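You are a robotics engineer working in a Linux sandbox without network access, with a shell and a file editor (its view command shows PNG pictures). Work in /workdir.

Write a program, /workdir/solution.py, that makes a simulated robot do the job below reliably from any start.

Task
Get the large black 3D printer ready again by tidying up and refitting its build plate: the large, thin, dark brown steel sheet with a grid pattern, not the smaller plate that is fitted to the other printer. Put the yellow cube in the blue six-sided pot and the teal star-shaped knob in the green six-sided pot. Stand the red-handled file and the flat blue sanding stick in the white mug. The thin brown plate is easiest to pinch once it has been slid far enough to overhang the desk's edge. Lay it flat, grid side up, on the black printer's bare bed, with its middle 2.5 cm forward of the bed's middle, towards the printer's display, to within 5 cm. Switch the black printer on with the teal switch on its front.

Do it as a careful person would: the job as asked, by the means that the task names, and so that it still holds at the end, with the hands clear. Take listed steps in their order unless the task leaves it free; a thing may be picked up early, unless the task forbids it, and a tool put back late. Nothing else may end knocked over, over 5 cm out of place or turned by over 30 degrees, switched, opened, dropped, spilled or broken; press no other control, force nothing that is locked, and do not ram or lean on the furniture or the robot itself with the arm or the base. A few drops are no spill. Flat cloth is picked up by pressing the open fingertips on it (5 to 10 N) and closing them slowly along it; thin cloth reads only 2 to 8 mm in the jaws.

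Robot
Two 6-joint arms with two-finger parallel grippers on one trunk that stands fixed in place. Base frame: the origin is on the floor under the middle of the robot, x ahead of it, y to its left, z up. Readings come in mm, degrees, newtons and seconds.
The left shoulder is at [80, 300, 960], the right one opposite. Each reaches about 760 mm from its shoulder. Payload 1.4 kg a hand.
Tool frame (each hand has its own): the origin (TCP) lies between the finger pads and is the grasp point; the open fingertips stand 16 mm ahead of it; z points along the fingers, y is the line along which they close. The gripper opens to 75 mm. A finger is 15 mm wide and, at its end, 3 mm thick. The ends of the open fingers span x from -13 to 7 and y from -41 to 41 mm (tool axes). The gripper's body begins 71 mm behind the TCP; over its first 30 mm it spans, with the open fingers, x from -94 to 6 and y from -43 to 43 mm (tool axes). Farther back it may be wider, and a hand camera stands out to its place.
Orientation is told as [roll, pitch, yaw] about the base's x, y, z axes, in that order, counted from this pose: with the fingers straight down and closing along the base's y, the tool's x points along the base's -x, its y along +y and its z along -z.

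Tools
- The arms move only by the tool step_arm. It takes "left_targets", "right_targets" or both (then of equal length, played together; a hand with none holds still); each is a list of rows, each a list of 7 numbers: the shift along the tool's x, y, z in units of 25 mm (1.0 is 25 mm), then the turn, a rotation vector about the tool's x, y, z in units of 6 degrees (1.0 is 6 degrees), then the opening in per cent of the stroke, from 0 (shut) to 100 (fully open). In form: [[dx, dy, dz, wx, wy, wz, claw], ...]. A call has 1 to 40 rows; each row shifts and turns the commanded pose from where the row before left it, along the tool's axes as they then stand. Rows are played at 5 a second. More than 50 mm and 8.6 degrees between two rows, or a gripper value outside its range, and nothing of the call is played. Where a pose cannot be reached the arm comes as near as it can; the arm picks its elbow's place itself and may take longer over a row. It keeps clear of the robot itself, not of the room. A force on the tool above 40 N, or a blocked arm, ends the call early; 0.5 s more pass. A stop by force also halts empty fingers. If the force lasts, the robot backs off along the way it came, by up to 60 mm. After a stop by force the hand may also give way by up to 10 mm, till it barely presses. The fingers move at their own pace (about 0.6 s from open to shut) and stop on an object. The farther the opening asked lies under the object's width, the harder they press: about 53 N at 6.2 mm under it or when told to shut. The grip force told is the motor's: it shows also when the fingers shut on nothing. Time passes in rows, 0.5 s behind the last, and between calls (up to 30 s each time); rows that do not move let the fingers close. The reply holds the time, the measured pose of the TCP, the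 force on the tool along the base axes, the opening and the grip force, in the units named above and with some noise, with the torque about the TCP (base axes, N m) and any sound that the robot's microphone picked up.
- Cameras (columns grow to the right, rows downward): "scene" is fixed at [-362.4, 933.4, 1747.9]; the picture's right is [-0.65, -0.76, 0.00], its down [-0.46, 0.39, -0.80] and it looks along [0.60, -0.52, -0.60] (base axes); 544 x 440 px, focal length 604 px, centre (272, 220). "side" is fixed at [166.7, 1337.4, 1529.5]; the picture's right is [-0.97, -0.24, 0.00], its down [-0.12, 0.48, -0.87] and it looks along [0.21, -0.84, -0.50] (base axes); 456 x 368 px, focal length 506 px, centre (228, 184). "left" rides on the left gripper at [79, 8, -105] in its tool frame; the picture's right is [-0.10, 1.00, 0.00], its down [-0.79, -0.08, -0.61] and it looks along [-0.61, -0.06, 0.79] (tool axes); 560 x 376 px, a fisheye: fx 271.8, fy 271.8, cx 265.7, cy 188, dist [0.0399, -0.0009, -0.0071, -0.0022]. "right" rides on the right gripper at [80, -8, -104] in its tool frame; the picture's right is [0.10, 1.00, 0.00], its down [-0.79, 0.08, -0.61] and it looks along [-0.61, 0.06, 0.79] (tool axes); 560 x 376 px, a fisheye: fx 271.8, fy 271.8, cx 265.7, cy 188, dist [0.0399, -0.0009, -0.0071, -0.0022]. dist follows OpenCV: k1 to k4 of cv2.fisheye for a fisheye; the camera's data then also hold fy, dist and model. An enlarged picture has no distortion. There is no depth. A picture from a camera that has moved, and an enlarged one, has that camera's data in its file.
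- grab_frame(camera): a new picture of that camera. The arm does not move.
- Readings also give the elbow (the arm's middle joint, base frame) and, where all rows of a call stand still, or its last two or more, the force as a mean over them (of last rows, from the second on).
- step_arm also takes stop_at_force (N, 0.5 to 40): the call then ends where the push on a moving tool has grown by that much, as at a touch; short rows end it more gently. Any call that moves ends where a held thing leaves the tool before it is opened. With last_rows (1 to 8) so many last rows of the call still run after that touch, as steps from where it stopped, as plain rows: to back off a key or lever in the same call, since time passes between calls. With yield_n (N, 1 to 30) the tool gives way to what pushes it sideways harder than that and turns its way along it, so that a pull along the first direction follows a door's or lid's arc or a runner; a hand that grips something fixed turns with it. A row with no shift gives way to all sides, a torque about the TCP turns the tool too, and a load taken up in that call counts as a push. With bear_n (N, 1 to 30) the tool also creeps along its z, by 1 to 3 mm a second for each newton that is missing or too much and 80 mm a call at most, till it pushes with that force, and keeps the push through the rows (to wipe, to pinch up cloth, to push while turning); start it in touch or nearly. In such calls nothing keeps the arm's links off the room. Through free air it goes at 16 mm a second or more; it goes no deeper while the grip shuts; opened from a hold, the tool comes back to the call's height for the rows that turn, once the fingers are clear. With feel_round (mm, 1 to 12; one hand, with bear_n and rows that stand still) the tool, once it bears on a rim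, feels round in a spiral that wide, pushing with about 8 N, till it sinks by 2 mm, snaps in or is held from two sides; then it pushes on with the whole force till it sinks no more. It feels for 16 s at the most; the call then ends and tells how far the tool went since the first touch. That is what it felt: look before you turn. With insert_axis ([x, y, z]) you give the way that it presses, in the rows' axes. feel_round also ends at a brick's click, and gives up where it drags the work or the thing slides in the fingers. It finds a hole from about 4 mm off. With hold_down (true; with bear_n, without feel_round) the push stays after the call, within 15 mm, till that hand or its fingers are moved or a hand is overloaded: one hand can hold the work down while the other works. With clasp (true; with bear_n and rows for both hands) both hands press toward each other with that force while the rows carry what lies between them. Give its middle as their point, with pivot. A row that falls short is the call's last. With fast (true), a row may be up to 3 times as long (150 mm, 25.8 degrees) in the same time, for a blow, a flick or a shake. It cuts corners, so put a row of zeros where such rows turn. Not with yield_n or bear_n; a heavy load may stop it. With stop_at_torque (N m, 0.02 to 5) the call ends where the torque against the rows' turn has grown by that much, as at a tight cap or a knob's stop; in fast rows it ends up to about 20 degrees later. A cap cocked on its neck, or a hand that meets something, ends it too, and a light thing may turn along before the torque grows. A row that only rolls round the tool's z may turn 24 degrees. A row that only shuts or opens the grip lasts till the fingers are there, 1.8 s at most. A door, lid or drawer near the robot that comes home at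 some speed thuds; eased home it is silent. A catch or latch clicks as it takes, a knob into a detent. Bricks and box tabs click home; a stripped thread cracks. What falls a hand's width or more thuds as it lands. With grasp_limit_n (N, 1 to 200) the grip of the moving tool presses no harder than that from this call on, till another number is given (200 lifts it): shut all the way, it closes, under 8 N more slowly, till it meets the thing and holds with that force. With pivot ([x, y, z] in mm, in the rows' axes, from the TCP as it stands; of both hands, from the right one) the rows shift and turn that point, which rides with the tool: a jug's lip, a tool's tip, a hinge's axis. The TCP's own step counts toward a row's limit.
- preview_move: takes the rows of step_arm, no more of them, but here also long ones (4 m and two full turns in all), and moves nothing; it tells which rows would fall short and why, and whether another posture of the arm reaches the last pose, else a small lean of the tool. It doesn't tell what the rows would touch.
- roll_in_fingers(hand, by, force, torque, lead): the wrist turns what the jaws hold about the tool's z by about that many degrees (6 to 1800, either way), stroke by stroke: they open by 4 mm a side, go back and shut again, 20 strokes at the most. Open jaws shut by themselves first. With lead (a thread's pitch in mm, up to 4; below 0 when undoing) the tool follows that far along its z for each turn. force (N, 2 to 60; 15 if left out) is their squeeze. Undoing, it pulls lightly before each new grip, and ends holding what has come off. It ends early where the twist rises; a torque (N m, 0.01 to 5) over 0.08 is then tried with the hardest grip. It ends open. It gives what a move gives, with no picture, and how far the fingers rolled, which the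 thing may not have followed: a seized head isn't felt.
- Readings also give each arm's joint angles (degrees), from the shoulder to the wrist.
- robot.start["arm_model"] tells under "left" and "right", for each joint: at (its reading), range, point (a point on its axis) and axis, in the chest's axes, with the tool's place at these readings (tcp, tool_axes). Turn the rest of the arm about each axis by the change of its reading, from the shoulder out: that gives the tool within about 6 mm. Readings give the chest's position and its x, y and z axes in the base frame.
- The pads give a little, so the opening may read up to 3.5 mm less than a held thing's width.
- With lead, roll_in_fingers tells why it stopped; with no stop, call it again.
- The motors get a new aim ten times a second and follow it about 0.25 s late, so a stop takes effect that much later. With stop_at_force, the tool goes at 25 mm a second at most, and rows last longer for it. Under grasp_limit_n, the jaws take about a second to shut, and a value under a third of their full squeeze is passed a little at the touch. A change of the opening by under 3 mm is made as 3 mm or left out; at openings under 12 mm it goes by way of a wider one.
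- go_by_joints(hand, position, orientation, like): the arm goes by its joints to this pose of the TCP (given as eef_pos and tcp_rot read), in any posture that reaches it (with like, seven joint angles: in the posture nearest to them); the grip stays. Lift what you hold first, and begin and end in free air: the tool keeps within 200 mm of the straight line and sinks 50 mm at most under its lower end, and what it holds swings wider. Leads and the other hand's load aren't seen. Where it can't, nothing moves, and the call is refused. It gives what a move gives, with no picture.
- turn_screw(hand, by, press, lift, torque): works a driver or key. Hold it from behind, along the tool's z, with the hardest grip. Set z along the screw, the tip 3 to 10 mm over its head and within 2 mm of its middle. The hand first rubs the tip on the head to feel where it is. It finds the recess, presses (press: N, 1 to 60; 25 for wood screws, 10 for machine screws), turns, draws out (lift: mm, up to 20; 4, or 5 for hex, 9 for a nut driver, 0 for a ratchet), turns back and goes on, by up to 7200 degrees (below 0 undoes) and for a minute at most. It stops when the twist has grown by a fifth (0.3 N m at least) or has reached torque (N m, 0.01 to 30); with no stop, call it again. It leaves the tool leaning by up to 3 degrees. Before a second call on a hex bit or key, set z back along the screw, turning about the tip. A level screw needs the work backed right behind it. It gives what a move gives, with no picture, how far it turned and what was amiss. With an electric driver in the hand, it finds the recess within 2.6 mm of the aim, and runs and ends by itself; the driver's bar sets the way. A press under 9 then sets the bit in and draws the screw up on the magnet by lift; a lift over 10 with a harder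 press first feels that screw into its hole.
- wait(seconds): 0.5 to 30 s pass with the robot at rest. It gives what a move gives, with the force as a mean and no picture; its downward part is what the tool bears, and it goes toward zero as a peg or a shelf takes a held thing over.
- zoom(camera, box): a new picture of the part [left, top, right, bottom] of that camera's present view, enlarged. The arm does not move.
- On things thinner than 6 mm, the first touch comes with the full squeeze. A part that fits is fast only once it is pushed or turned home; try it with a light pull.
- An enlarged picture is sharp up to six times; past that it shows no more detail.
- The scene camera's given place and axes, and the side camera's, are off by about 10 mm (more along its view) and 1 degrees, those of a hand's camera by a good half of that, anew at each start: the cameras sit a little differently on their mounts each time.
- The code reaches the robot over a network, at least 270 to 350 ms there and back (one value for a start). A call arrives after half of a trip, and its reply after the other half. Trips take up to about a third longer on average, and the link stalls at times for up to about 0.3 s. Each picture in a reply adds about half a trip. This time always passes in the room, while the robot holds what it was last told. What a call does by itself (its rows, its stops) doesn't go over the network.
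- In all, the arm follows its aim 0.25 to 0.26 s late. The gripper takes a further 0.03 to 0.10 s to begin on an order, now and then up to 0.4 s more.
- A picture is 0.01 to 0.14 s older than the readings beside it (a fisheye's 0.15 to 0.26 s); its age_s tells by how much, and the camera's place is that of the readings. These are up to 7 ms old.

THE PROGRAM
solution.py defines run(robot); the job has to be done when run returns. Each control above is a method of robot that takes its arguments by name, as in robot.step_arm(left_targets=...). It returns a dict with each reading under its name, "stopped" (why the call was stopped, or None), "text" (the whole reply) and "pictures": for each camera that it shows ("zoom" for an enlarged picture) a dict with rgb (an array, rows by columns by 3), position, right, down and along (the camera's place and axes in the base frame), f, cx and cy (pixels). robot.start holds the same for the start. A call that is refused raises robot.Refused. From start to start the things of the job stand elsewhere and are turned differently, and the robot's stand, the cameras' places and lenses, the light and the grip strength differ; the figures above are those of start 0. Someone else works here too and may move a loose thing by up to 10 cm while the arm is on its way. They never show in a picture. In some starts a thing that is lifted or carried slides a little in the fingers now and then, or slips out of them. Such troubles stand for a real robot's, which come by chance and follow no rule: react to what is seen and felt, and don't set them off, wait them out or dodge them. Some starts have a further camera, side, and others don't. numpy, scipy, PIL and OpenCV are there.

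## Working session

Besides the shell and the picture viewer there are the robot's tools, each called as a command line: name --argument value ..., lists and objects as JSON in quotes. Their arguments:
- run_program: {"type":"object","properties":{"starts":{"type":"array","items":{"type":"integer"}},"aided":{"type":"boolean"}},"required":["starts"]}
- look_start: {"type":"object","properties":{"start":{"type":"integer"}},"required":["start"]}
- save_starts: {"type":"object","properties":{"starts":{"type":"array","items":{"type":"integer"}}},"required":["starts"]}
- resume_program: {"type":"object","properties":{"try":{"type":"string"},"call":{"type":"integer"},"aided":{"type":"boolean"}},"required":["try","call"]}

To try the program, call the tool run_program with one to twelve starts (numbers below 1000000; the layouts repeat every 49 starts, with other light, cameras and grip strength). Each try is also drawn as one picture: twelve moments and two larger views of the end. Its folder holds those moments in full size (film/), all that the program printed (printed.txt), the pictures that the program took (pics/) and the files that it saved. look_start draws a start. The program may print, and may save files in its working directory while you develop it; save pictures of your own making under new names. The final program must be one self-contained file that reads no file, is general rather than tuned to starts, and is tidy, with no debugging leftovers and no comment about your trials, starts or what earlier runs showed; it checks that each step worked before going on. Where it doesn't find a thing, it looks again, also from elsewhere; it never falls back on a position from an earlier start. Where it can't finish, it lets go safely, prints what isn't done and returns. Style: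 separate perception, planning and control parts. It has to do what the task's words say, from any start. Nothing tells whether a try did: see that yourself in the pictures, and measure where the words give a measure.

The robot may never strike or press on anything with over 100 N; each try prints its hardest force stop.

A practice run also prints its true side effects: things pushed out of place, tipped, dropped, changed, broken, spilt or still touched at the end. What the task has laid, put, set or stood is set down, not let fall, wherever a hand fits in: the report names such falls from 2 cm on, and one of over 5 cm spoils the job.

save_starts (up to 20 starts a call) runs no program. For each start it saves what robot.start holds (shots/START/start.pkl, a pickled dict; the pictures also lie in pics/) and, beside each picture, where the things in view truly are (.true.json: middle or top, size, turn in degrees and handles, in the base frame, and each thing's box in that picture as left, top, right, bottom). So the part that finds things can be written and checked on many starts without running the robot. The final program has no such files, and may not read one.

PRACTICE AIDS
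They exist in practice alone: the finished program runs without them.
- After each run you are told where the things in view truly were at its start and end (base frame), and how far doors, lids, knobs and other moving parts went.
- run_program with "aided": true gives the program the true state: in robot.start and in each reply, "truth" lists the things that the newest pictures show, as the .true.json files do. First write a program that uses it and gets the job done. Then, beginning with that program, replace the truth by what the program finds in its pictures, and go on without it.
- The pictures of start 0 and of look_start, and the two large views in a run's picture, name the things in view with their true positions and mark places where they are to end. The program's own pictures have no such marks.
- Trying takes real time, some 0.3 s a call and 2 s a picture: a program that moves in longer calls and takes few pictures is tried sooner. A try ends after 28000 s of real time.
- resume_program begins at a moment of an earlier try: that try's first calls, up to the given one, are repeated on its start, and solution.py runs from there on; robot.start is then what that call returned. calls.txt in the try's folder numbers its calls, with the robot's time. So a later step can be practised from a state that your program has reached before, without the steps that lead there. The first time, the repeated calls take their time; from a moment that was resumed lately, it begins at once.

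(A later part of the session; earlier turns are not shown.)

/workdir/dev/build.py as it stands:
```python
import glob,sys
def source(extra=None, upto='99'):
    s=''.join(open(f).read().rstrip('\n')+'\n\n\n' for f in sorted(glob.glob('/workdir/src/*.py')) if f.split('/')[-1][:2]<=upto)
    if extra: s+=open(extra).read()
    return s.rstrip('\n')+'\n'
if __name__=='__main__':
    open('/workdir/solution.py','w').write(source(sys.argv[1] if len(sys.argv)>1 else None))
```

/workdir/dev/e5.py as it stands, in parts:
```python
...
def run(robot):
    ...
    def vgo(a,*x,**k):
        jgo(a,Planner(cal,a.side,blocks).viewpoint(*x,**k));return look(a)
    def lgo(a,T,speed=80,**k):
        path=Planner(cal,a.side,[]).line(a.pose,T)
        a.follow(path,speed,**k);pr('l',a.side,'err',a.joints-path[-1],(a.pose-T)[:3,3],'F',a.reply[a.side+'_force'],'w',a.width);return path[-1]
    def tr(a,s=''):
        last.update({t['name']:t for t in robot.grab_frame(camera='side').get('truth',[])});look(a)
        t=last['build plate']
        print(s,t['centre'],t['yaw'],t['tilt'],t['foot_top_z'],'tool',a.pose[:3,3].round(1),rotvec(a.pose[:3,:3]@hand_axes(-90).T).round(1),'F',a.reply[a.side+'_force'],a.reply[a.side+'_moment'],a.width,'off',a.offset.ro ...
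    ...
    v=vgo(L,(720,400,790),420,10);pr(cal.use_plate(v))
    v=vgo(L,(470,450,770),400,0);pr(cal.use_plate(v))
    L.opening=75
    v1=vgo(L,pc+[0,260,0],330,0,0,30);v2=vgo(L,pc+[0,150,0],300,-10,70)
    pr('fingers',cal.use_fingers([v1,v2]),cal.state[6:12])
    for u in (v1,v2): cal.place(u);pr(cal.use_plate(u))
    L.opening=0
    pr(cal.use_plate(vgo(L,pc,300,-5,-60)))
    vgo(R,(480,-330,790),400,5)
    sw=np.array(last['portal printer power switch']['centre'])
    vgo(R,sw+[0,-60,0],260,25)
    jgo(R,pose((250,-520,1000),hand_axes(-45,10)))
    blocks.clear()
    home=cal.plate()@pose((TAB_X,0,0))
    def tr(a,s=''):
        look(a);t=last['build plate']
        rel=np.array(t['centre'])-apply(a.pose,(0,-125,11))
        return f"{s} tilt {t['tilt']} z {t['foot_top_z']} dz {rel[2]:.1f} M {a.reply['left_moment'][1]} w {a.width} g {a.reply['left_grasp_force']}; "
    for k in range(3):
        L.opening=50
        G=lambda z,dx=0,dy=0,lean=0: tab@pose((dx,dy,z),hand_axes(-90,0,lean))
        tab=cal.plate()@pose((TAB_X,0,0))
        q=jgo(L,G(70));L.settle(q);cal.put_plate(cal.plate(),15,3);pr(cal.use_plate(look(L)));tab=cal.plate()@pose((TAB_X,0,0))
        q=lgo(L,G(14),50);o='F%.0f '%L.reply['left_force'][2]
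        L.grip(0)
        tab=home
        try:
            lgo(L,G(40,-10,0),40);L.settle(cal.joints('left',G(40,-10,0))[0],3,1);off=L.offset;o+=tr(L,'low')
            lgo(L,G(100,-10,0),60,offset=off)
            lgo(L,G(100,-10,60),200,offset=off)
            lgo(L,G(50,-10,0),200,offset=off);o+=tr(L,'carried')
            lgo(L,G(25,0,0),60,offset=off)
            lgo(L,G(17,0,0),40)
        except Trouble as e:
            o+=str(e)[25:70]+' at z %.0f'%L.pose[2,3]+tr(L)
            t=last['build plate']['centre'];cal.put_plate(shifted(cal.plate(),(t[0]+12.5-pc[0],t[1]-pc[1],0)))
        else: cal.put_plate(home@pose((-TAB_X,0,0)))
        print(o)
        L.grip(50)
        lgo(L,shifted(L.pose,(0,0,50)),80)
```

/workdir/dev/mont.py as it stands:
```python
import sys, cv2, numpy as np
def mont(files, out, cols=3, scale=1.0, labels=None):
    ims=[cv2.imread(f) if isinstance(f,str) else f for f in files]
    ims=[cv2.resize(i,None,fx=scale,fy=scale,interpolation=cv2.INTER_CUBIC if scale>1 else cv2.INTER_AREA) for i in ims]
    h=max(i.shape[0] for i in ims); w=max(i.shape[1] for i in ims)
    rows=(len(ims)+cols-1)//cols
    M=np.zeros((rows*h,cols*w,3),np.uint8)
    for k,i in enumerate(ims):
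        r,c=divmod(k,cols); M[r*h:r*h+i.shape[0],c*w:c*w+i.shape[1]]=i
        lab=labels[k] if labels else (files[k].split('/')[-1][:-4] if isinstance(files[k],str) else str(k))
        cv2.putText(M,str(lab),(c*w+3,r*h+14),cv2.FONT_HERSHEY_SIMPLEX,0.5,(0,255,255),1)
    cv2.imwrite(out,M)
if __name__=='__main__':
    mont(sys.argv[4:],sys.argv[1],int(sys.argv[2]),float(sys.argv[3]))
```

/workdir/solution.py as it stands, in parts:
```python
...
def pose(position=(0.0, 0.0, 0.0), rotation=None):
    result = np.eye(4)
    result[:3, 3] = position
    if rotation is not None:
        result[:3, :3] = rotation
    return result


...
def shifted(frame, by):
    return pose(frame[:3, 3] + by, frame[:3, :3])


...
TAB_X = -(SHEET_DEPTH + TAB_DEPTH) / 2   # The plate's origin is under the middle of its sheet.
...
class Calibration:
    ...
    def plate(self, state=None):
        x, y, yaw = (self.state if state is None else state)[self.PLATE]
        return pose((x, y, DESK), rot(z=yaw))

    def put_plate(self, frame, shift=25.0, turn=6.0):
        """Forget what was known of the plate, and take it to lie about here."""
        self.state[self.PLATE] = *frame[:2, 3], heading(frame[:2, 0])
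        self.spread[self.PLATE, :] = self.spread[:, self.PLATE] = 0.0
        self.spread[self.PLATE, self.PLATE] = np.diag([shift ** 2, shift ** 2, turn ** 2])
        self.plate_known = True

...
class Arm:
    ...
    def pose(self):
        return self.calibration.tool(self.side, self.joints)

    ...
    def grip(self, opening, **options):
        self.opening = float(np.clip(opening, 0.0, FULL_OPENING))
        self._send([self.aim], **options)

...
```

run_program --starts '[44,19,10,34,12,30,17,48]' --aided true

```text
start 44: the program ran to its end; ended at 109 s after 68 calls; force stops 0; side effects: none; picture: runs/009_start44/film.png
truly, at the start (base frame, mm): test cube middle [638.0, 210.0, 754.0], turned -90.0 degrees; printed plant pot middle [589.0, 387.0, 768.0], turned 56.0 degrees; printed star knob middle [638.0, 140.0, 753.0], turned -90.0 degrees; printed plant pot middle [710.0, 441.0, 768.0], turned 92.0 degrees; hand file middle [518.0, 155.0, 747.0], turned -90.0 degrees; mug middle [849.0, 283.0, 787.0], turned 16.0 degrees; sanding stick middle [573.0, 160.0, 745.0], turned -90.0 degrees; build plate middle [571.0, 130.0, 746.0], turned -90.0 degrees; portal printer bed compartment top [778.0, -290.0, 885.0], turned -90.0 degrees; portal printer power switch middle [505.0, -158.0, 794.0], slid to 0.0 (shut 0.0, open 14.0); portal printer print button middle [511.0, -345.0, 796.0], slid to -0.0 (shut 0.0, open 3.0); portal printer heat button middle [511.0, -385.0, 796.0], slid to -0.0 (shut 0.0, open 3.0); middle desk unit top drawer middle [628.0, 232.0, 627.0], slid to 0.0 (shut 0.0, open 400.0); portal printer bed middle [790.0, -290.0, 875.0], slid to -70.0 (shut -70.0, open 90.0); filament spool middle [575.0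, -668.0, 858.0], turned -172.0 degrees; spool stand front roller middle [521.0, -676.0, 762.0], turned to 0.4 degrees (shut 0.0, open 360.0)
truly, at the end (base frame, mm): test cube middle [637.0, 208.0, 754.0], turned -90.0 degrees; printed plant pot middle [589.0, 387.0, 768.0], turned 56.0 degrees; printed star knob middle [636.0, 138.0, 753.0], turned -90.0 degrees; printed plant pot middle [710.0, 441.0, 768.0], turned 92.0 degrees; hand file middle [517.0, 154.0, 747.0], turned -91.0 degrees; mug middle [849.0, 283.0, 787.0], turned 16.0 degrees; sanding stick middle [572.0, 159.0, 745.0], turned -90.0 degrees; build plate middle [568.0, 129.0, 746.0], turned -90.0 degrees; portal printer bed compartment top [778.0, -290.0, 885.0], turned -90.0 degrees; portal printer power switch middle [505.0, -158.0, 794.0], slid to 0.0 (shut 0.0, open 14.0); middle desk unit top drawer middle [628.0, 232.0, 627.0], slid to 0.0 (shut 0.0, open 400.0); portal printer level button middle [511.0, -425.0, 796.0], slid to -0.0 (shut 0.0, open 3.0); middle desk unit fourth drawer middle [628.0, 232.0, 525.0], slid to 0.0 (shut 0.0, open 400.0); portal printer heat button middle [511.0, -385.0, 796.0], slid to -0.0 (shut 0.0, open 3.0); portal printer print button middle [511.0, -345.0, 796.0], slid to -0.0 (shut 0.0, open 3.0); filament spool middle [575.0, -668.0, 858.0], turned -172.0 degrees
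truly, parts that move: portal printer power switch slides from 0 (shut) to 14 (open) mm: 0 at the start, 0 to 0 on the way, 0 at the end; portal printer print button slides from 0 (shut) to 3 (open) mm: -0 at the start, -0 to -0 on the way, -0 at the end; portal printer heat button slides from 0 (shut) to 3 (open) mm: -0 at the start, -0 to -0 on the way, -0 at the end; middle desk unit top drawer slides from 0 (shut) to 400 (open) mm: 0 at the start, 0 to 0 on the way, 0 at the end; portal printer bed slides from -70 (shut) to 90 (open) mm: -70 at the start, -70 to -70 on the way, -70 at the end; spool stand front roller turns from 0 (shut) to 360 (open) degrees: 0.4 at the start, 0.4 to 0.4 on the way, 0.4 at the end; portal printer gantry slides from 0 (shut) to 250 (open) mm: 250 at the start, 250 to 250 on the way, 250 at the end; portal printer print head slides from -135 (shut) to 135 (open) mm: 130 at the start, 130 to 130 on the way, 130 at the end
spot [  16.5 -355. ]
F4 low tilt 3 z [743.0, 771.0] dz -12.5 M 0.37 w 24.8 g 58.0; carried tilt 4 z [755.0, 796.0] dz -9.0 M 0.51 w 24.8 g 57.9; 
F3 low tilt 2 z [746.0, 770.0] dz -10.4 M 0.43 w 24.8 g 57.8; carried tilt 0 z [777.0, 790.0] dz -0.8 M 0.58 w 24.8 g 58.0; 
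F3 low tilt 3 z [741.0, 771.0] dz -13.3 M 0.45 w 24.8 g 57.8; carried tilt 1 z [775.0, 793.0] dz -1.3 M 0.51 w 24.8 g 58.2;

start 19: the program ran to its end; ended at 110 s after 66 calls; force stops 0; side effects: planter tipped; planter was pushed out of place; picture: runs/009_start19/film.png
truly, at the start (base frame, mm): test cube middle [455.0, 181.0, 754.0], turned -90.0 degrees; printed plant pot middle [432.0, 307.0, 768.0], turned 80.0 degrees; printed star knob middle [455.0, 111.0, 753.0], turned -90.0 degrees; printed plant pot middle [465.0, 433.0, 768.0], turned -80.0 degrees; hand file middle [335.0, 126.0, 747.0], turned -90.0 degrees; mug middle [638.0, 427.0, 787.0], turned 22.0 degrees; sanding stick middle [390.0, 131.0, 745.0], turned -90.0 degrees; build plate middle [388.0, 101.0, 746.0], turned -90.0 degrees; portal printer bed compartment top [628.0, -490.0, 885.0], turned -90.0 degrees; portal printer power switch middle [355.0, -358.0, 794.0], slid to 0.0 (shut 0.0, open 14.0); portal printer print button middle [361.0, -545.0, 796.0], slid to -0.0 (shut 0.0, open 3.0); left desk unit top drawer middle [478.0, 400.0, 627.0], slid to 0.0 (shut 0.0, open 400.0); portal printer heat button middle [361.0, -585.0, 796.0], slid to -0.0 (shut 0.0, open 3.0); portal printer bed middle [640.0, -490.0, 875.0], slid to -70.0 (shut -70.0, open 90.0); portal printer level button middle [361.0, -625.0, 796.0], slid to -0.0 (shut 0.0, open 3.0); middle desk unit top drawer middle [478.0, 32.0, 627.0], slid to 0.0 (shut 0.0, open 400.0)
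truly, at the end (base frame, mm): test cube middle [455.0, 183.0, 754.0], turned -90.0 degrees; printed plant pot middle [543.0, 432.0, 769.0], turned -94.0 degrees; printed star knob middle [455.0, 113.0, 753.0], turned -90.0 degrees; printed plant pot middle [465.0, 433.0, 768.0], turned -80.0 degrees; hand file middle [335.0, 128.0, 747.0], turned -90.0 degrees; mug middle [638.0, 427.0, 787.0], turned 22.0 degrees; sanding stick middle [390.0, 133.0, 745.0], turned -90.0 degrees; build plate middle [388.0, 103.0, 746.0], turned -90.0 degrees; portal printer bed compartment top [628.0, -490.0, 885.0], turned -90.0 degrees; portal printer power switch middle [355.0, -358.0, 794.0], slid to 0.0 (shut 0.0, open 14.0); portal printer print button middle [361.0, -545.0, 796.0], slid to -0.0 (shut 0.0, open 3.0); portal printer heat button middle [361.0, -585.0, 796.0], slid to -0.0 (shut 0.0, open 3.0); portal printer level button middle [361.0, -625.0, 796.0], slid to -0.0 (shut 0.0, open 3.0); middle desk unit top drawer middle [478.0, 32.0, 627.0], slid to 0.0 (shut 0.0, open 400.0); middle desk unit fourth drawer middle [478.0, 32.0, 525.0], slid to 0.0 (shut 0.0, open 400.0); portal printer print head middle [549.0, -620.0, 1198.0], slid to 130.0 (shut -135.0, open 135.0)
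truly, parts that move: portal printer power switch slides from 0 (shut) to 14 (open) mm: 0 at the start, 0 to 0 on the way, 0 at the end; portal printer print button slides from 0 (shut) to 3 (open) mm: -0 at the start, -0 to -0 on the way, -0 at the end; left desk unit top drawer slides from 0 (shut) to 400 (open) mm: 0 at the start, 0 to 0 on the way, 0 at the end; portal printer heat button slides from 0 (shut) to 3 (open) mm: -0 at the start, -0 to -0 on the way, -0 at the end; portal printer bed slides from -70 (shut) to 90 (open) mm: -70 at the start, -70 to -70 on the way, -70 at the end; portal printer level button slides from 0 (shut) to 3 (open) mm: -0 at the start, -0 to -0 on the way, -0 at the end; middle desk unit top drawer slides from 0 (shut) to 400 (open) mm: 0 at the start, 0 to 0 on the way, 0 at the end; portal printer gantry slides from 0 (shut) to 250 (open) mm: 250 at the start, 250 to 250 on the way, 250 at the end
spot [-20.5  19. ]
F6 low tilt 1 z [756.0, 776.0] dz -5.7 M 0.38 w 24.6 g 58.7; carried tilt 1 z [771.0, 791.0] dz 2.6 M 0.37 w 24.6 g 59.0; 
F5 low tilt 2 z [755.0, 776.0] dz -5.6 M 0.5 w 24.6 g 58.8; carried tilt 6 z [767.0, 820.0] dz 12.6 M -0.17 w 24.8 g 58.9; 
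F4 low tilt 2 z [751.0, 777.0] dz -6.6 M 0.52 w 24.6 g 59.1; carried tilt 1 z [767.0, 787.0] dz -4.3 M 0.43 w 24.6 g 58.8;

start 10: the program ran to its end; ended at 112 s after 63 calls; force stops 0; side effects: planter tipped; planter was pushed out of place; printer a plate doesn't lie flat; picture: runs/009_start10/film.png
truly, at the start (base frame, mm): test cube middle [605.0, 368.0, 754.0], turned -90.0 degrees; printed plant pot middle [538.0, 496.0, 768.0], turned 78.0 degrees; printed star knob middle [605.0, 298.0, 753.0], turned -90.0 degrees; printed plant pot middle [537.0, 613.0, 768.0], turned 43.0 degrees; hand file middle [485.0, 313.0, 747.0], turned -90.0 degrees; mug middle [739.0, 566.0, 787.0], turned -5.0 degrees; sanding stick middle [540.0, 318.0, 745.0], turned -90.0 degrees; build plate middle [538.0, 288.0, 746.0], turned -90.0 degrees; portal printer bed compartment top [778.0, -290.0, 885.0], turned -90.0 degrees; portal printer power switch middle [505.0, -158.0, 794.0], slid to 0.0 (shut 0.0, open 14.0); portal printer print button middle [511.0, -345.0, 796.0], slid to -0.0 (shut 0.0, open 3.0); portal printer heat button middle [511.0, -385.0, 796.0], slid to -0.0 (shut 0.0, open 3.0); portal printer level button middle [511.0, -425.0, 796.0], slid to -0.0 (shut 0.0, open 3.0); portal printer bed middle [790.0, -290.0, 875.0], slid to -70.0 (shut -70.0, open 90.0); desk light power switch middle [421.0, 893.0, 694.0], slid to 14.0 (shut 0.0, open 14.0); filament spool middle [575.0, -668.0, 858.0], turned -172.0 degrees
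truly, at the end (base frame, mm): test cube middle [592.0, 387.0, 806.0], turned -86.0 degrees; printed plant pot middle [619.0, 466.0, 770.0], turned 61.0 degrees; printed star knob middle [595.0, 317.0, 801.0], turned -87.0 degrees; printed plant pot middle [537.0, 613.0, 768.0], turned 43.0 degrees; hand file middle [478.0, 329.0, 767.0], turned -90.0 degrees; mug middle [739.0, 566.0, 787.0], turned -5.0 degrees; sanding stick middle [540.0, 339.0, 780.0], turned -89.0 degrees; build plate middle [548.0, 312.0, 782.0], turned -86.0 degrees; portal printer bed compartment top [778.0, -290.0, 885.0], turned -90.0 degrees; portal printer power switch middle [505.0, -158.0, 794.0], slid to 0.0 (shut 0.0, open 14.0); middle desk unit top drawer middle [628.0, 232.0, 627.0], slid to 0.0 (shut 0.0, open 400.0); portal printer level button middle [511.0, -425.0, 796.0], slid to -0.0 (shut 0.0, open 3.0); portal printer heat button middle [511.0, -385.0, 796.0], slid to -0.0 (shut 0.0, open 3.0); middle desk unit fourth drawer middle [628.0, 232.0, 525.0], slid to 0.0 (shut 0.0, open 400.0); portal printer print button middle [511.0, -345.0, 796.0], slid to -0.0 (shut 0.0, open 3.0); filament spool middle [575.0, -668.0, 858.0], turned -172.0 degrees
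truly, parts that move: portal printer power switch slides from 0 (shut) to 14 (open) mm: 0 at the start, 0 to 0 on the way, 0 at the end; portal printer print button slides from 0 (shut) to 3 (open) mm: -0 at the start, -0 to -0 on the way, -0 at the end; portal printer heat button slides from 0 (shut) to 3 (open) mm: -0 at the start, -0 to -0 on the way, -0 at the end; portal printer level button slides from 0 (shut) to 3 (open) mm: -0 at the start, -0 to -0 on the way, -0 at the end; portal printer bed slides from -70 (shut) to 90 (open) mm: -70 at the start, -70 to -70 on the way, -70 at the end; desk light power switch slides from 0 (shut) to 14 (open) mm: 14 at the start, 14 to 14 on the way, 14 at the end; portal printer gantry slides from 0 (shut) to 250 (open) mm: 250 at the start, 250 to 250 on the way, 250 at the end; portal printer print head slides from -135 (shut) to 135 (open) mm: 130 at the start, 130 to 130 on the way, 130 at the end
spot [ 104.5 -538. ]
F6 low tilt 2 z [748.0, 771.0] dz -10.4 M 0.42 w 24.7 g 51.7; carried tilt 1 z [764.0, 785.0] dz -5.3 M 0.41 w 24.7 g 51.7; 
F5  stopped in row 6 (left hand): the held thing at z 777 tilt 0 z [740.0, 752.0] dz -20.7 M -0.02 w 0.0 g 28.4; 
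F5 low tilt 2 z [747.0, 771.0] dz -10.8 M 0.36 w 24.7 g 51.9; carried tilt 6 z [773.0, 824.0] dz 12.7 M -0.09 w 24.7 g 51.6;

start 34: the program ran to its end; ended at 106 s after 68 calls; force stops 0; side effects: none; picture: runs/009_start34/film.png
truly, at the start (base frame, mm): test cube middle [605.0, 87.0, 754.0], turned -90.0 degrees; printed plant pot middle [460.0, 249.0, 768.0], turned 48.0 degrees; printed star knob middle [605.0, 17.0, 753.0], turned -90.0 degrees; printed plant pot middle [563.0, 324.0, 768.0], turned 90.0 degrees; hand file middle [485.0, 32.0, 747.0], turned -90.0 degrees; mug middle [726.0, 331.0, 787.0], turned -158.0 degrees; sanding stick middle [540.0, 37.0, 745.0], turned -90.0 degrees; build plate middle [538.0, 7.0, 746.0], turned -90.0 degrees; portal printer bed compartment top [778.0, -340.0, 885.0], turned -90.0 degrees; portal printer power switch middle [505.0, -208.0, 794.0], slid to 0.0 (shut 0.0, open 14.0); portal printer heat button middle [511.0, -435.0, 796.0], slid to -0.0 (shut 0.0, open 3.0); portal printer level button middle [511.0, -475.0, 796.0], slid to -0.0 (shut 0.0, open 3.0); middle desk unit top drawer middle [628.0, 182.0, 627.0], slid to 0.0 (shut 0.0, open 400.0); portal printer bed middle [790.0, -340.0, 875.0], slid to -70.0 (shut -70.0, open 90.0); left desk unit top drawer middle [628.0, 550.0, 627.0], slid to 0.0 (shut 0.0, open 400.0); middle desk unit fourth drawer middle [628.0, 182.0, 525.0], slid to 0.0 (shut 0.0, open 400.0)
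truly, at the end (base frame, mm): test cube middle [609.0, 87.0, 754.0], turned -90.0 degrees; printed plant pot middle [460.0, 249.0, 768.0], turned 48.0 degrees; printed star knob middle [607.0, 16.0, 753.0], turned -90.0 degrees; printed plant pot middle [563.0, 324.0, 768.0], turned 90.0 degrees; hand file middle [488.0, 32.0, 747.0], turned -89.0 degrees; mug middle [726.0, 331.0, 787.0], turned -158.0 degrees; sanding stick middle [543.0, 36.0, 745.0], turned -91.0 degrees; build plate middle [539.0, 6.0, 746.0], turned -90.0 degrees; portal printer bed compartment top [778.0, -340.0, 885.0], turned -90.0 degrees; portal printer power switch middle [505.0, -208.0, 794.0], slid to 0.0 (shut 0.0, open 14.0); middle desk unit top drawer middle [628.0, 182.0, 627.0], slid to 0.0 (shut 0.0, open 400.0); portal printer level button middle [511.0, -475.0, 796.0], slid to -0.0 (shut 0.0, open 3.0); portal printer heat button middle [511.0, -435.0, 796.0], slid to -0.0 (shut 0.0, open 3.0); portal printer print button middle [511.0, -395.0, 796.0], slid to -0.0 (shut 0.0, open 3.0); middle desk unit fourth drawer middle [628.0, 182.0, 525.0], slid to 0.0 (shut 0.0, open 400.0); filament spool middle [575.0, -718.0, 858.0], turned -172.0 degrees
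truly, parts that move: portal printer power switch slides from 0 (shut) to 14 (open) mm: 0 at the start, 0 to 0 on the way, 0 at the end; portal printer heat button slides from 0 (shut) to 3 (open) mm: -0 at the start, -0 to -0 on the way, -0 at the end; portal printer level button slides from 0 (shut) to 3 (open) mm: -0 at the start, -0 to -0 on the way, -0 at the end; middle desk unit top drawer slides from 0 (shut) to 400 (open) mm: 0 at the start, 0 to 0 on the way, 0 at the end; portal printer bed slides from -70 (shut) to 90 (open) mm: -70 at the start, -70 to -70 on the way, -70 at the end; left desk unit top drawer slides from 0 (shut) to 400 (open) mm: 0 at the start, 0 to 0 on the way, 0 at the end; middle desk unit fourth drawer slides from 0 (shut) to 400 (open) mm: 0 at the start, 0 to 0 on the way, 0 at the end; portal printer gantry slides from 0 (shut) to 250 (open) mm: 250 at the start, 250 to 250 on the way, 250 at the end
spot [  39.5 -302. ]
F3 low tilt 3 z [740.0, 774.0] dz -12.8 M 0.31 w 24.6 g 52.0; carried tilt 1 z [771.0, 792.0] dz -5.3 M 0.39 w 24.6 g 51.9; 
F3 low tilt 2 z [745.0, 771.0] dz -12.1 M 0.34 w 24.6 g 52.4; carried tilt 2 z [769.0, 792.0] dz -6.1 M 0.48 w 24.6 g 51.5; 
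F3 low tilt 3 z [744.0, 773.0] dz -12.8 M 0.44 w 24.6 g 52.3; carried tilt 1 z [770.0, 791.0] dz -5.0 M 0.43 w 24.6 g 52.3;

start 12: the program ran to its end; ended at 102 s after 63 calls; force stops 0; side effects: none; picture: runs/009_start12/film.png
truly, at the start (base frame, mm): test cube middle [586.0, 110.0, 754.0], turned -90.0 degrees; printed plant pot middle [413.0, 360.0, 768.0], turned -18.0 degrees; printed star knob middle [586.0, 40.0, 753.0], turned -90.0 degrees; printed plant pot middle [563.0, 280.0, 768.0], turned -128.0 degrees; hand file middle [466.0, 55.0, 747.0], turned -90.0 degrees; mug middle [798.0, 212.0, 787.0], turned -156.0 degrees; sanding stick middle [521.0, 60.0, 745.0], turned -90.0 degrees; build plate middle [519.0, 30.0, 746.0], turned -90.0 degrees; portal printer bed compartment top [728.0, -390.0, 885.0], turned -90.0 degrees; portal printer power switch middle [455.0, -258.0, 794.0], slid to 0.0 (shut 0.0, open 14.0); portal printer print button middle [461.0, -445.0, 796.0], slid to -0.0 (shut 0.0, open 3.0); portal printer heat button middle [461.0, -485.0, 796.0], slid to -0.0 (shut 0.0, open 3.0); portal printer level button middle [461.0, -525.0, 796.0], slid to -0.0 (shut 0.0, open 3.0); middle desk unit top drawer middle [578.0, 132.0, 627.0], slid to 0.0 (shut 0.0, open 400.0); portal printer bed middle [740.0, -390.0, 875.0], slid to -70.0 (shut -70.0, open 90.0); left desk unit top drawer middle [578.0, 500.0, 627.0], slid to 0.0 (shut 0.0, open 400.0)
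truly, at the end (base frame, mm): test cube middle [579.0, 111.0, 754.0], turned -90.0 degrees; printed plant pot middle [413.0, 360.0, 768.0], turned -18.0 degrees; printed star knob middle [579.0, 41.0, 753.0], turned -91.0 degrees; printed plant pot middle [563.0, 280.0, 768.0], turned -128.0 degrees; hand file middle [460.0, 57.0, 747.0], turned -90.0 degrees; mug middle [798.0, 212.0, 787.0], turned -156.0 degrees; sanding stick middle [514.0, 61.0, 745.0], turned -90.0 degrees; build plate middle [510.0, 31.0, 746.0], turned -90.0 degrees; portal printer bed compartment top [728.0, -390.0, 885.0], turned -90.0 degrees; portal printer power switch middle [455.0, -258.0, 794.0], slid to 0.0 (shut 0.0, open 14.0); middle desk unit top drawer middle [578.0, 132.0, 627.0], slid to 0.0 (shut 0.0, open 400.0); portal printer level button middle [461.0, -525.0, 796.0], slid to -0.0 (shut 0.0, open 3.0); portal printer heat button middle [461.0, -485.0, 796.0], slid to -0.0 (shut 0.0, open 3.0); portal printer print button middle [461.0, -445.0, 796.0], slid to -0.0 (shut 0.0, open 3.0); middle desk unit fourth drawer middle [578.0, 132.0, 525.0], slid to 0.0 (shut 0.0, open 400.0); filament spool middle [525.0, -768.0, 858.0], turned -172.0 degrees
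truly, parts that move: portal printer power switch slides from 0 (shut) to 14 (open) mm: 0 at the start, 0 to 0 on the way, 0 at the end; portal printer print button slides from 0 (shut) to 3 (open) mm: -0 at the start, -0 to -0 on the way, -0 at the end; portal printer heat button slides from 0 (shut) to 3 (open) mm: -0 at the start, -0 to -0 on the way, -0 at the end; portal printer level button slides from 0 (shut) to 3 (open) mm: -0 at the start, -0 to -0 on the way, -0 at the end; middle desk unit top drawer slides from 0 (shut) to 400 (open) mm: 0 at the start, 0 to 0 on the way, 0 at the end; portal printer bed slides from -70 (shut) to 90 (open) mm: -70 at the start, -70 to -70 on the way, -70 at the end; left desk unit top drawer slides from 0 (shut) to 400 (open) mm: 0 at the start, 0 to 0 on the way, 0 at the end; portal printer gantry slides from 0 (shut) to 250 (open) mm: 250 at the start, 250 to 250 on the way, 250 at the end
spot [ 13.5 -20. ]
F4 low tilt 3 z [740.0, 772.0] dz -14.7 M 0.37 w 24.5 g 59.6; carried tilt 1 z [772.0, 791.0] dz -1.5 M 0.44 w 24.5 g 60.7; 
F5 low tilt 3 z [742.0, 772.0] dz -13.1 M 0.37 w 24.5 g 59.9; carried tilt 4 z [758.0, 795.0] dz -7.8 M 0.39 w 24.5 g 60.3; 
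F4  stopped in row 6 (left hand): the held thing at z 777 tilt 0 z [740.0, 752.0] dz -20.2 M -0.03 w 0.0 g 42.6;

start 30: the program ran to its end; ended at 113 s after 67 calls; force stops 0; side effects: none; picture: runs/009_start30/film.png
truly, at the start (base frame, mm): test cube middle [555.0, 171.0, 754.0], turned -90.0 degrees; printed plant pot middle [453.0, 423.0, 768.0], turned -63.0 degrees; printed star knob middle [555.0, 101.0, 753.0], turned -90.0 degrees; printed plant pot middle [599.0, 380.0, 768.0], turned -75.0 degrees; hand file middle [435.0, 116.0, 747.0], turned -90.0 degrees; mug middle [803.0, 340.0, 787.0], turned 73.0 degrees; sanding stick middle [490.0, 121.0, 745.0], turned -90.0 degrees; build plate middle [488.0, 91.0, 746.0], turned -90.0 degrees; portal printer bed compartment top [728.0, -240.0, 885.0], turned -90.0 degrees; portal printer power switch middle [455.0, -108.0, 794.0], slid to 0.0 (shut 0.0, open 14.0); portal printer print button middle [461.0, -295.0, 796.0], slid to -0.0 (shut 0.0, open 3.0); portal printer heat button middle [461.0, -335.0, 796.0], slid to -0.0 (shut 0.0, open 3.0); portal printer level button middle [461.0, -375.0, 796.0], slid to -0.0 (shut 0.0, open 3.0); middle desk unit top drawer middle [578.0, 282.0, 627.0], slid to 0.0 (shut 0.0, open 400.0); filament spool middle [525.0, -618.0, 858.0], turned -172.0 degrees; portal printer bed middle [740.0, -240.0, 875.0], slid to -70.0 (shut -70.0, open 90.0)
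truly, at the end (base frame, mm): test cube middle [555.0, 171.0, 754.0], turned -90.0 degrees; printed plant pot middle [453.0, 423.0, 768.0], turned -63.0 degrees; printed star knob middle [555.0, 101.0, 753.0], turned -90.0 degrees; printed plant pot middle [599.0, 380.0, 768.0], turned -75.0 degrees; hand file middle [434.0, 116.0, 747.0], turned -90.0 degrees; mug middle [803.0, 340.0, 787.0], turned 73.0 degrees; sanding stick middle [490.0, 121.0, 745.0], turned -90.0 degrees; build plate middle [487.0, 91.0, 746.0], turned -90.0 degrees; portal printer bed compartment top [728.0, -240.0, 885.0], turned -90.0 degrees; portal printer power switch middle [455.0, -108.0, 794.0], slid to 0.0 (shut 0.0, open 14.0); portal printer level button middle [461.0, -375.0, 796.0], slid to -0.0 (shut 0.0, open 3.0); filament spool middle [525.0, -618.0, 858.0], turned -172.0 degrees; portal printer heat button middle [461.0, -335.0, 796.0], slid to -0.0 (shut 0.0, open 3.0); middle desk unit top drawer middle [578.0, 282.0, 627.0], slid to 0.0 (shut 0.0, open 400.0); spool stand front roller middle [471.0, -626.0, 762.0], turned to 0.4 degrees (shut 0.0, open 360.0); portal printer print button middle [461.0, -295.0, 796.0], slid to -0.0 (shut 0.0, open 3.0)
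truly, parts that move: portal printer power switch slides from 0 (shut) to 14 (open) mm: 0 at the start, 0 to 0 on the way, 0 at the end; portal printer print button slides from 0 (shut) to 3 (open) mm: -0 at the start, -0 to -0 on the way, -0 at the end; portal printer heat button slides from 0 (shut) to 3 (open) mm: -0 at the start, -0 to -0 on the way, -0 at the end; portal printer level button slides from 0 (shut) to 3 (open) mm: -0 at the start, -0 to -0 on the way, -0 at the end; middle desk unit top drawer slides from 0 (shut) to 400 (open) mm: 0 at the start, 0 to 0 on the way, 0 at the end; portal printer bed slides from -70 (shut) to 90 (open) mm: -70 at the start, -70 to -70 on the way, -70 at the end; portal printer print head slides from -135 (shut) to 135 (open) mm: 130 at the start, 130 to 130 on the way, 130 at the end; portal printer gantry slides from 0 (shut) to 250 (open) mm: 250 at the start, 250 to 250 on the way, 250 at the end
spot [-0.5  9. ]
F4 low tilt 3 z [742.0, 774.0] dz -12.7 M 0.33 w 24.8 g 57.9; carried tilt 1 z [774.0, 790.0] dz -1.4 M 0.31 w 24.8 g 57.8; 
F5 low tilt 3 z [744.0, 771.0] dz -13.6 M 0.4 w 24.4 g 57.9; carried tilt 1 z [768.0, 785.0] dz -3.5 M 0.37 w 24.4 g 57.9; 
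F4 low tilt 3 z [746.0, 774.0] dz -11.4 M 0.35 w 24.8 g 58.4; carried tilt 1 z [769.0, 789.0] dz -4.0 M 0.39 w 24.8 g 57.8;

start 17: the program crashed; ended at 101 s after 58 calls; force stops 1, the hardest at 40 N; side effects: planter tipped; planter was pushed out of place; picture: runs/009_start17/film.png
truly, at the start (base frame, mm): test cube middle [505.0, 300.0, 754.0], turned -90.0 degrees; printed plant pot middle [356.0, 433.0, 768.0], turned 107.0 degrees; printed star knob middle [505.0, 230.0, 753.0], turned -90.0 degrees; printed plant pot middle [490.0, 512.0, 768.0], turned -86.0 degrees; hand file middle [385.0, 245.0, 747.0], turned -90.0 degrees; mug middle [605.0, 579.0, 787.0], turned 125.0 degrees; sanding stick middle [440.0, 250.0, 745.0], turned -90.0 degrees; build plate middle [438.0, 220.0, 746.0], turned -90.0 degrees; portal printer bed compartment top [678.0, -290.0, 885.0], turned -90.0 degrees; portal printer power switch middle [405.0, -158.0, 794.0], slid to 0.0 (shut 0.0, open 14.0); portal printer print button middle [411.0, -345.0, 796.0], slid to -0.0 (shut 0.0, open 3.0); portal printer heat button middle [411.0, -385.0, 796.0], slid to -0.0 (shut 0.0, open 3.0); portal printer level button middle [411.0, -425.0, 796.0], slid to -0.0 (shut 0.0, open 3.0); portal printer bed middle [690.0, -290.0, 875.0], slid to -70.0 (shut -70.0, open 90.0); middle desk unit top drawer middle [528.0, 232.0, 627.0], slid to 0.0 (shut 0.0, open 400.0); filament spool middle [475.0, -668.0, 858.0], turned -172.0 degrees
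truly, at the end (base frame, mm): test cube middle [420.0, 288.0, 754.0], turned -78.0 degrees; printed plant pot middle [448.0, 406.0, 769.0], turned -58.0 degrees; printed star knob middle [392.0, 234.0, 760.0], turned -126.0 degrees; printed plant pot middle [490.0, 512.0, 768.0], turned -86.0 degrees; hand file middle [347.0, 243.0, 747.0], turned -84.0 degrees; mug middle [605.0, 579.0, 787.0], turned 125.0 degrees; sanding stick middle [384.0, 241.0, 745.0], turned -90.0 degrees; build plate middle [441.0, 215.0, 746.0], turned -99.0 degrees; portal printer bed compartment top [678.0, -290.0, 885.0], turned -90.0 degrees; portal printer power switch middle [405.0, -158.0, 794.0], slid to 0.0 (shut 0.0, open 14.0); middle desk unit top drawer middle [528.0, 232.0, 627.0], slid to 0.0 (shut 0.0, open 400.0); portal printer level button middle [411.0, -425.0, 796.0], slid to -0.0 (shut 0.0, open 3.0); portal printer heat button middle [411.0, -385.0, 796.0], slid to -0.0 (shut 0.0, open 3.0); filament spool middle [475.0, -668.0, 858.0], turned -172.0 degrees; portal printer print button middle [411.0, -345.0, 796.0], slid to -0.0 (shut 0.0, open 3.0); spool stand front roller middle [421.0, -676.0, 762.0], turned to 0.4 degrees (shut 0.0, open 360.0)
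truly, parts that move: portal printer power switch slides from 0 (shut) to 14 (open) mm: 0 at the start, 0 to 0 on the way, 0 at the end; portal printer print button slides from 0 (shut) to 3 (open) mm: -0 at the start, -0 to -0 on the way, -0 at the end; portal printer heat button slides from 0 (shut) to 3 (open) mm: -0 at the start, -0 to -0 on the way, -0 at the end; portal printer level button slides from 0 (shut) to 3 (open) mm: -0 at the start, -0 to -0 on the way, -0 at the end; portal printer bed slides from -70 (shut) to 90 (open) mm: -70 at the start, -70 to -70 on the way, -70 at the end; middle desk unit top drawer slides from 0 (shut) to 400 (open) mm: 0 at the start, 0 to 0 on the way, 0 at the end; portal printer gantry slides from 0 (shut) to 250 (open) mm: 250 at the start, 250 to 250 on the way, 250 at the end; portal printer print head slides from -135 (shut) to 135 (open) mm: 130 at the start, 130 to 130 on the way, 130 at the end
spot [-0.5 15. ]
F6 low tilt 2 z [752.0, 776.0] dz -7.6 M 0.35 w 24.7 g 53.1; carried tilt 2 z [764.0, 787.0] dz -4.6 M 0.43 w 24.7 g 53.4; 
F5 low tilt 2 z [752.0, 776.0] dz -6.4 M 0.3 w 24.7 g 52.6; carried tilt 11 z [740.0, 816.0] dz -2.4 M 0.26 w 24.7 g 53.5; 
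Traceback (most recent call last):
  File "solution.py", line 765, in run
    q=lgo(L,G(14),50);o='F%.0f '%L.reply['left_force'][2]
  File "solution.py", line 730, in lgo
    a.follow(path,speed,**k);pr('l',a.side,'err',a.joints-path[-1],(a.pose-T)[:3,3],'F',a.reply[a.side+'_force'],'w',a.width);return path[-1]
    ~~~~~~~~^^^^^^^^^^^^^^^^
  File "solution.py", line 685, in follow
    self._send(aims, **options)
    ~~~~~~~~~~^^^^^^^^^^^^^^^^^
  File "solution.py", line 665, in _send
    raise Trouble(f"the {self.side} arm was stopped: {reply['stopped']}")
<run_path>.Trouble: the left arm was stopped: stopped in row 9 (left hand): the force on the tool passed its limit at 40 N (the readings are from after the stop); the commanded pose is now the measured one

start 48: the program ran to its end; ended at 110 s after 68 calls; force stops 0; side effects: none; picture: runs/009_start48/film.png
truly, at the start (base frame, mm): test cube middle [555.0, 103.0, 754.0], turned -90.0 degrees; printed plant pot middle [440.0, 261.0, 768.0], turned 71.0 degrees; printed star knob middle [555.0, 33.0, 753.0], turned -90.0 degrees; printed plant pot middle [544.0, 299.0, 768.0], turned 4.0 degrees; hand file middle [435.0, 48.0, 747.0], turned -90.0 degrees; mug middle [745.0, 206.0, 787.0], turned 69.0 degrees; sanding stick middle [490.0, 53.0, 745.0], turned -90.0 degrees; build plate middle [488.0, 23.0, 746.0], turned -90.0 degrees; portal printer bed compartment top [728.0, -340.0, 885.0], turned -90.0 degrees; portal printer power switch middle [455.0, -208.0, 794.0], slid to 0.0 (shut 0.0, open 14.0); portal printer print button middle [461.0, -395.0, 796.0], slid to -0.0 (shut 0.0, open 3.0); portal printer heat button middle [461.0, -435.0, 796.0], slid to -0.0 (shut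 0.0, open 3.0); portal printer level button middle [461.0, -475.0, 796.0], slid to -0.0 (shut 0.0, open 3.0); middle desk unit top drawer middle [578.0, 182.0, 627.0], slid to 0.0 (shut 0.0, open 400.0); portal printer bed middle [740.0, -340.0, 875.0], slid to -70.0 (shut -70.0, open 90.0); left desk unit top drawer middle [578.0, 550.0, 627.0], slid to 0.0 (shut 0.0, open 400.0)
truly, at the end (base frame, mm): test cube middle [551.0, 101.0, 754.0], turned -90.0 degrees; printed plant pot middle [440.0, 261.0, 768.0], turned 71.0 degrees; printed star knob middle [550.0, 31.0, 753.0], turned -90.0 degrees; printed plant pot middle [544.0, 299.0, 768.0], turned 4.0 degrees; hand file middle [432.0, 47.0, 747.0], turned -90.0 degrees; mug middle [745.0, 206.0, 787.0], turned 69.0 degrees; sanding stick middle [486.0, 51.0, 745.0], turned -90.0 degrees; build plate middle [482.0, 21.0, 746.0], turned -90.0 degrees; portal printer bed compartment top [728.0, -340.0, 885.0], turned -90.0 degrees; portal printer power switch middle [455.0, -208.0, 794.0], slid to 0.0 (shut 0.0, open 14.0); portal printer level button middle [461.0, -475.0, 796.0], slid to -0.0 (shut 0.0, open 3.0); portal printer heat button middle [461.0, -435.0, 796.0], slid to -0.0 (shut 0.0, open 3.0); portal printer print button middle [461.0, -395.0, 796.0], slid to -0.0 (shut 0.0, open 3.0); middle desk unit top drawer middle [578.0, 182.0, 627.0], slid to 0.0 (shut 0.0, open 400.0); filament spool middle [525.0, -718.0, 858.0], turned -172.0 degrees; middle desk unit fourth drawer middle [578.0, 182.0, 525.0], slid to 0.0 (shut 0.0, open 400.0)
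truly, parts that move: portal printer power switch slides from 0 (shut) to 14 (open) mm: 0 at the start, 0 to 0 on the way, 0 at the end; portal printer print button slides from 0 (shut) to 3 (open) mm: -0 at the start, -0 to -0 on the way, -0 at the end; portal printer heat button slides from 0 (shut) to 3 (open) mm: -0 at the start, -0 to -0 on the way, -0 at the end; portal printer level button slides from 0 (shut) to 3 (open) mm: -0 at the start, -0 to -0 on the way, -0 at the end; middle desk unit top drawer slides from 0 (shut) to 400 (open) mm: 0 at the start, 0 to 0 on the way, 0 at the end; portal printer bed slides from -70 (shut) to 90 (open) mm: -70 at the start, -70 to -70 on the way, -70 at the end; left desk unit top drawer slides from 0 (shut) to 400 (open) mm: 0 at the start, 0 to 0 on the way, 0 at the end; portal printer gantry slides from 0 (shut) to 250 (open) mm: 250 at the start, 250 to 250 on the way, 250 at the end
spot [  59.5 -303. ]
F2 low tilt 3 z [743.0, 773.0] dz -12.9 M 0.41 w 24.6 g 58.8; carried tilt 0 z [776.0, 791.0] dz -0.2 M 0.41 w 24.6 g 58.1; 
F4 low tilt 3 z [748.0, 774.0] dz -10.8 M 0.43 w 24.6 g 57.6; carried tilt 1 z [771.0, 788.0] dz -3.5 M 0.42 w 24.6 g 58.4; 
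F4 low tilt 2 z [748.0, 772.0] dz -10.4 M 0.37 w 24.6 g 58.5; carried tilt 1 z [774.0, 790.0] dz -1.4 M 0.45 w 24.6 g 58.3;
```

```bash
cd /workdir; for s in 12 10 44 30; do echo == $s; grep -A1 -E '^(True|False)' runs/009_start$s/out.txt | grep '^l' | cut -c1-150; done; ls runs/009_start12/pics | grep png | tr '\n' ' '; python3 dev/mont.py v/m.png 3 1.0 $(ls runs/009_start12/pics/*_left.png | tail -9)
```

```text
== 12
l left err [-0.14 -0.27 -0.32  0.65  0.14  0.09] [-0.33 -0.56  3.3 ] F [0.7, 0.1, 3.8] w 49.9
l left err [ 0.   -0.43 -0.07  0.39 -0.14 -0.19] [-0.39 -0.37  3.26] F [-1.2, 1.0, 4.9] w 49.6
l left err [ 0.   -0.43 -0.12  0.43  0.08 -0.13] [ 0.22 -0.    3.61] F [0.4, -1.6, 3.8] w 49.6
== 10
l left err [ 0.05 -0.72 -0.18  1.13 -0.01 -0.11] [-0.97  0.37  4.77] F [-1.7, -1.3, 5.5] w 49.6
l left err [ 0.01 -0.53 -0.31  1.26  0.26 -0.25] [-1.17  0.98  4.34] F [0.2, 0.9, 4.7] w 49.6
l left err [-0.05 -0.85  0.08  1.02 -0.33  0.22] [-1.72 -1.    4.38] F [-1.6, 0.3, 4.9] w 49.8
== 44
l left err [-0.12 -0.18 -0.43  0.67  0.18 -0.1 ] [ 0.51 -0.74  3.27] F [-0.2, 0.2, 4.2] w 50.5
l left err [ 0.08 -0.49  0.1   0.28 -0.05  0.12] [0.45 0.34 3.4 ] F [-0.8, -0.5, 2.7] w 49.5
l left err [-0.08 -0.56  0.21  0.21  0.03 -0.28] [-0.33 -0.5   3.54] F [-3.1, 0.8, 3.3] w 49.5
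== 30
l left err [ 0.02 -0.58  0.21  0.43 -0.2   0.21] [-1.15  0.47  2.98] F [0.0, -1.3, 3.9] w 49.6
l left err [-0.05 -0.37 -0.21  0.54 -0.1  -0.31] [-0.39 -0.75  3.  ] F [-0.1, -0.6, 5.0] w 49.6
l left err [-0.12 -0.29 -0.29  0.7  -0.07 -0.03] [-0.61 -0.77  2.91] F [1.5, -0.3, 4.2] w 49.6
000_left.png 000_right.png 000_scene.png 000_side.png 005_left.png 007_left.png 010_left.png 012_left.png 015_left.png 018_left.png 020_right.png 023_right.png 029_left.png 036_left.png 041_left.png 051_left.png 057_left.png 062_left.png 072_left.png 077_left.png 
```

View /workdir/v/m.png

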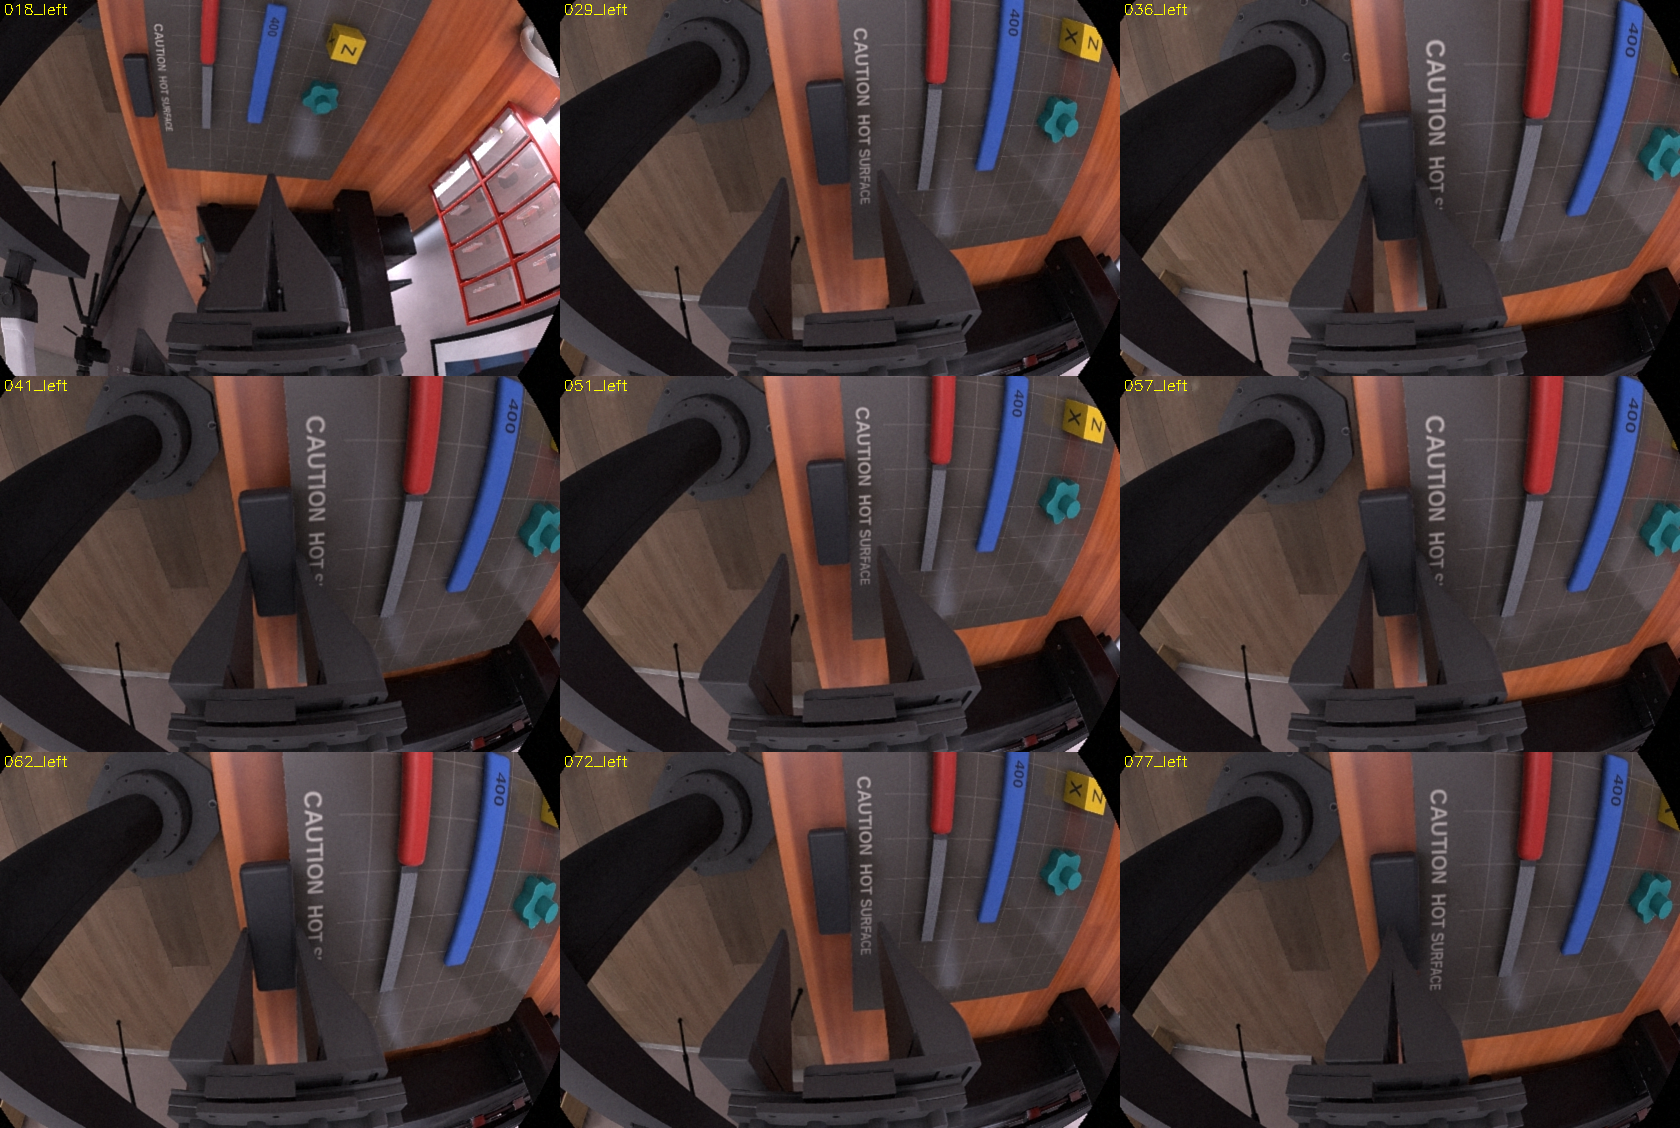

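```bash
cd /workdir && python3 - <<'E'
s=open('dev/e5.py').read()
s=s.replace("for k in range(3):","for lim in (200,30,22,16,11,200,200):")
s=s.replace("L.grip(0)\n","L.grip(0,grasp_limit_n=lim);o+='lim %d g %.0f '%(lim,L.reply['left_grasp_force'])\n")
s=s.replace("""            lgo(L,G(100,-10,0),60,offset=off)
            lgo(L,G(100,-10,60),200,offset=off)
            lgo(L,G(50,-10,0),200,offset=off);o+=tr(L,'carried')
""","""            lgo(L,G(60,-10,0),100,offset=off);o+=tr(L,'up')
""").replace(";o+=tr(L,'low')","")
s=s.replace("""    vgo(R,(480,-330,790),400,5)
    sw=np.array(last['portal printer power switch']['centre'])
    vgo(R,sw+[0,-60,0],260,25)
""","")
s=s.replace("t=last['build plate']['centre'];cal.put_plate(shifted(cal.plate(),(t[0]+12.5-pc[0],t[1]-pc[1],0)))","t=last['build plate']['centre'];cal.put_plate(home@pose((-TAB_X+t[0]+12.5-pc[0],t[1]-pc[1],0)))")
open('dev/e6.py','w').write(s)
E
python3 dev/build.py dev/e6.py && python3 -c "import ast;ast.parse(open('solution.py').read())"
```

```text
(no output)
```

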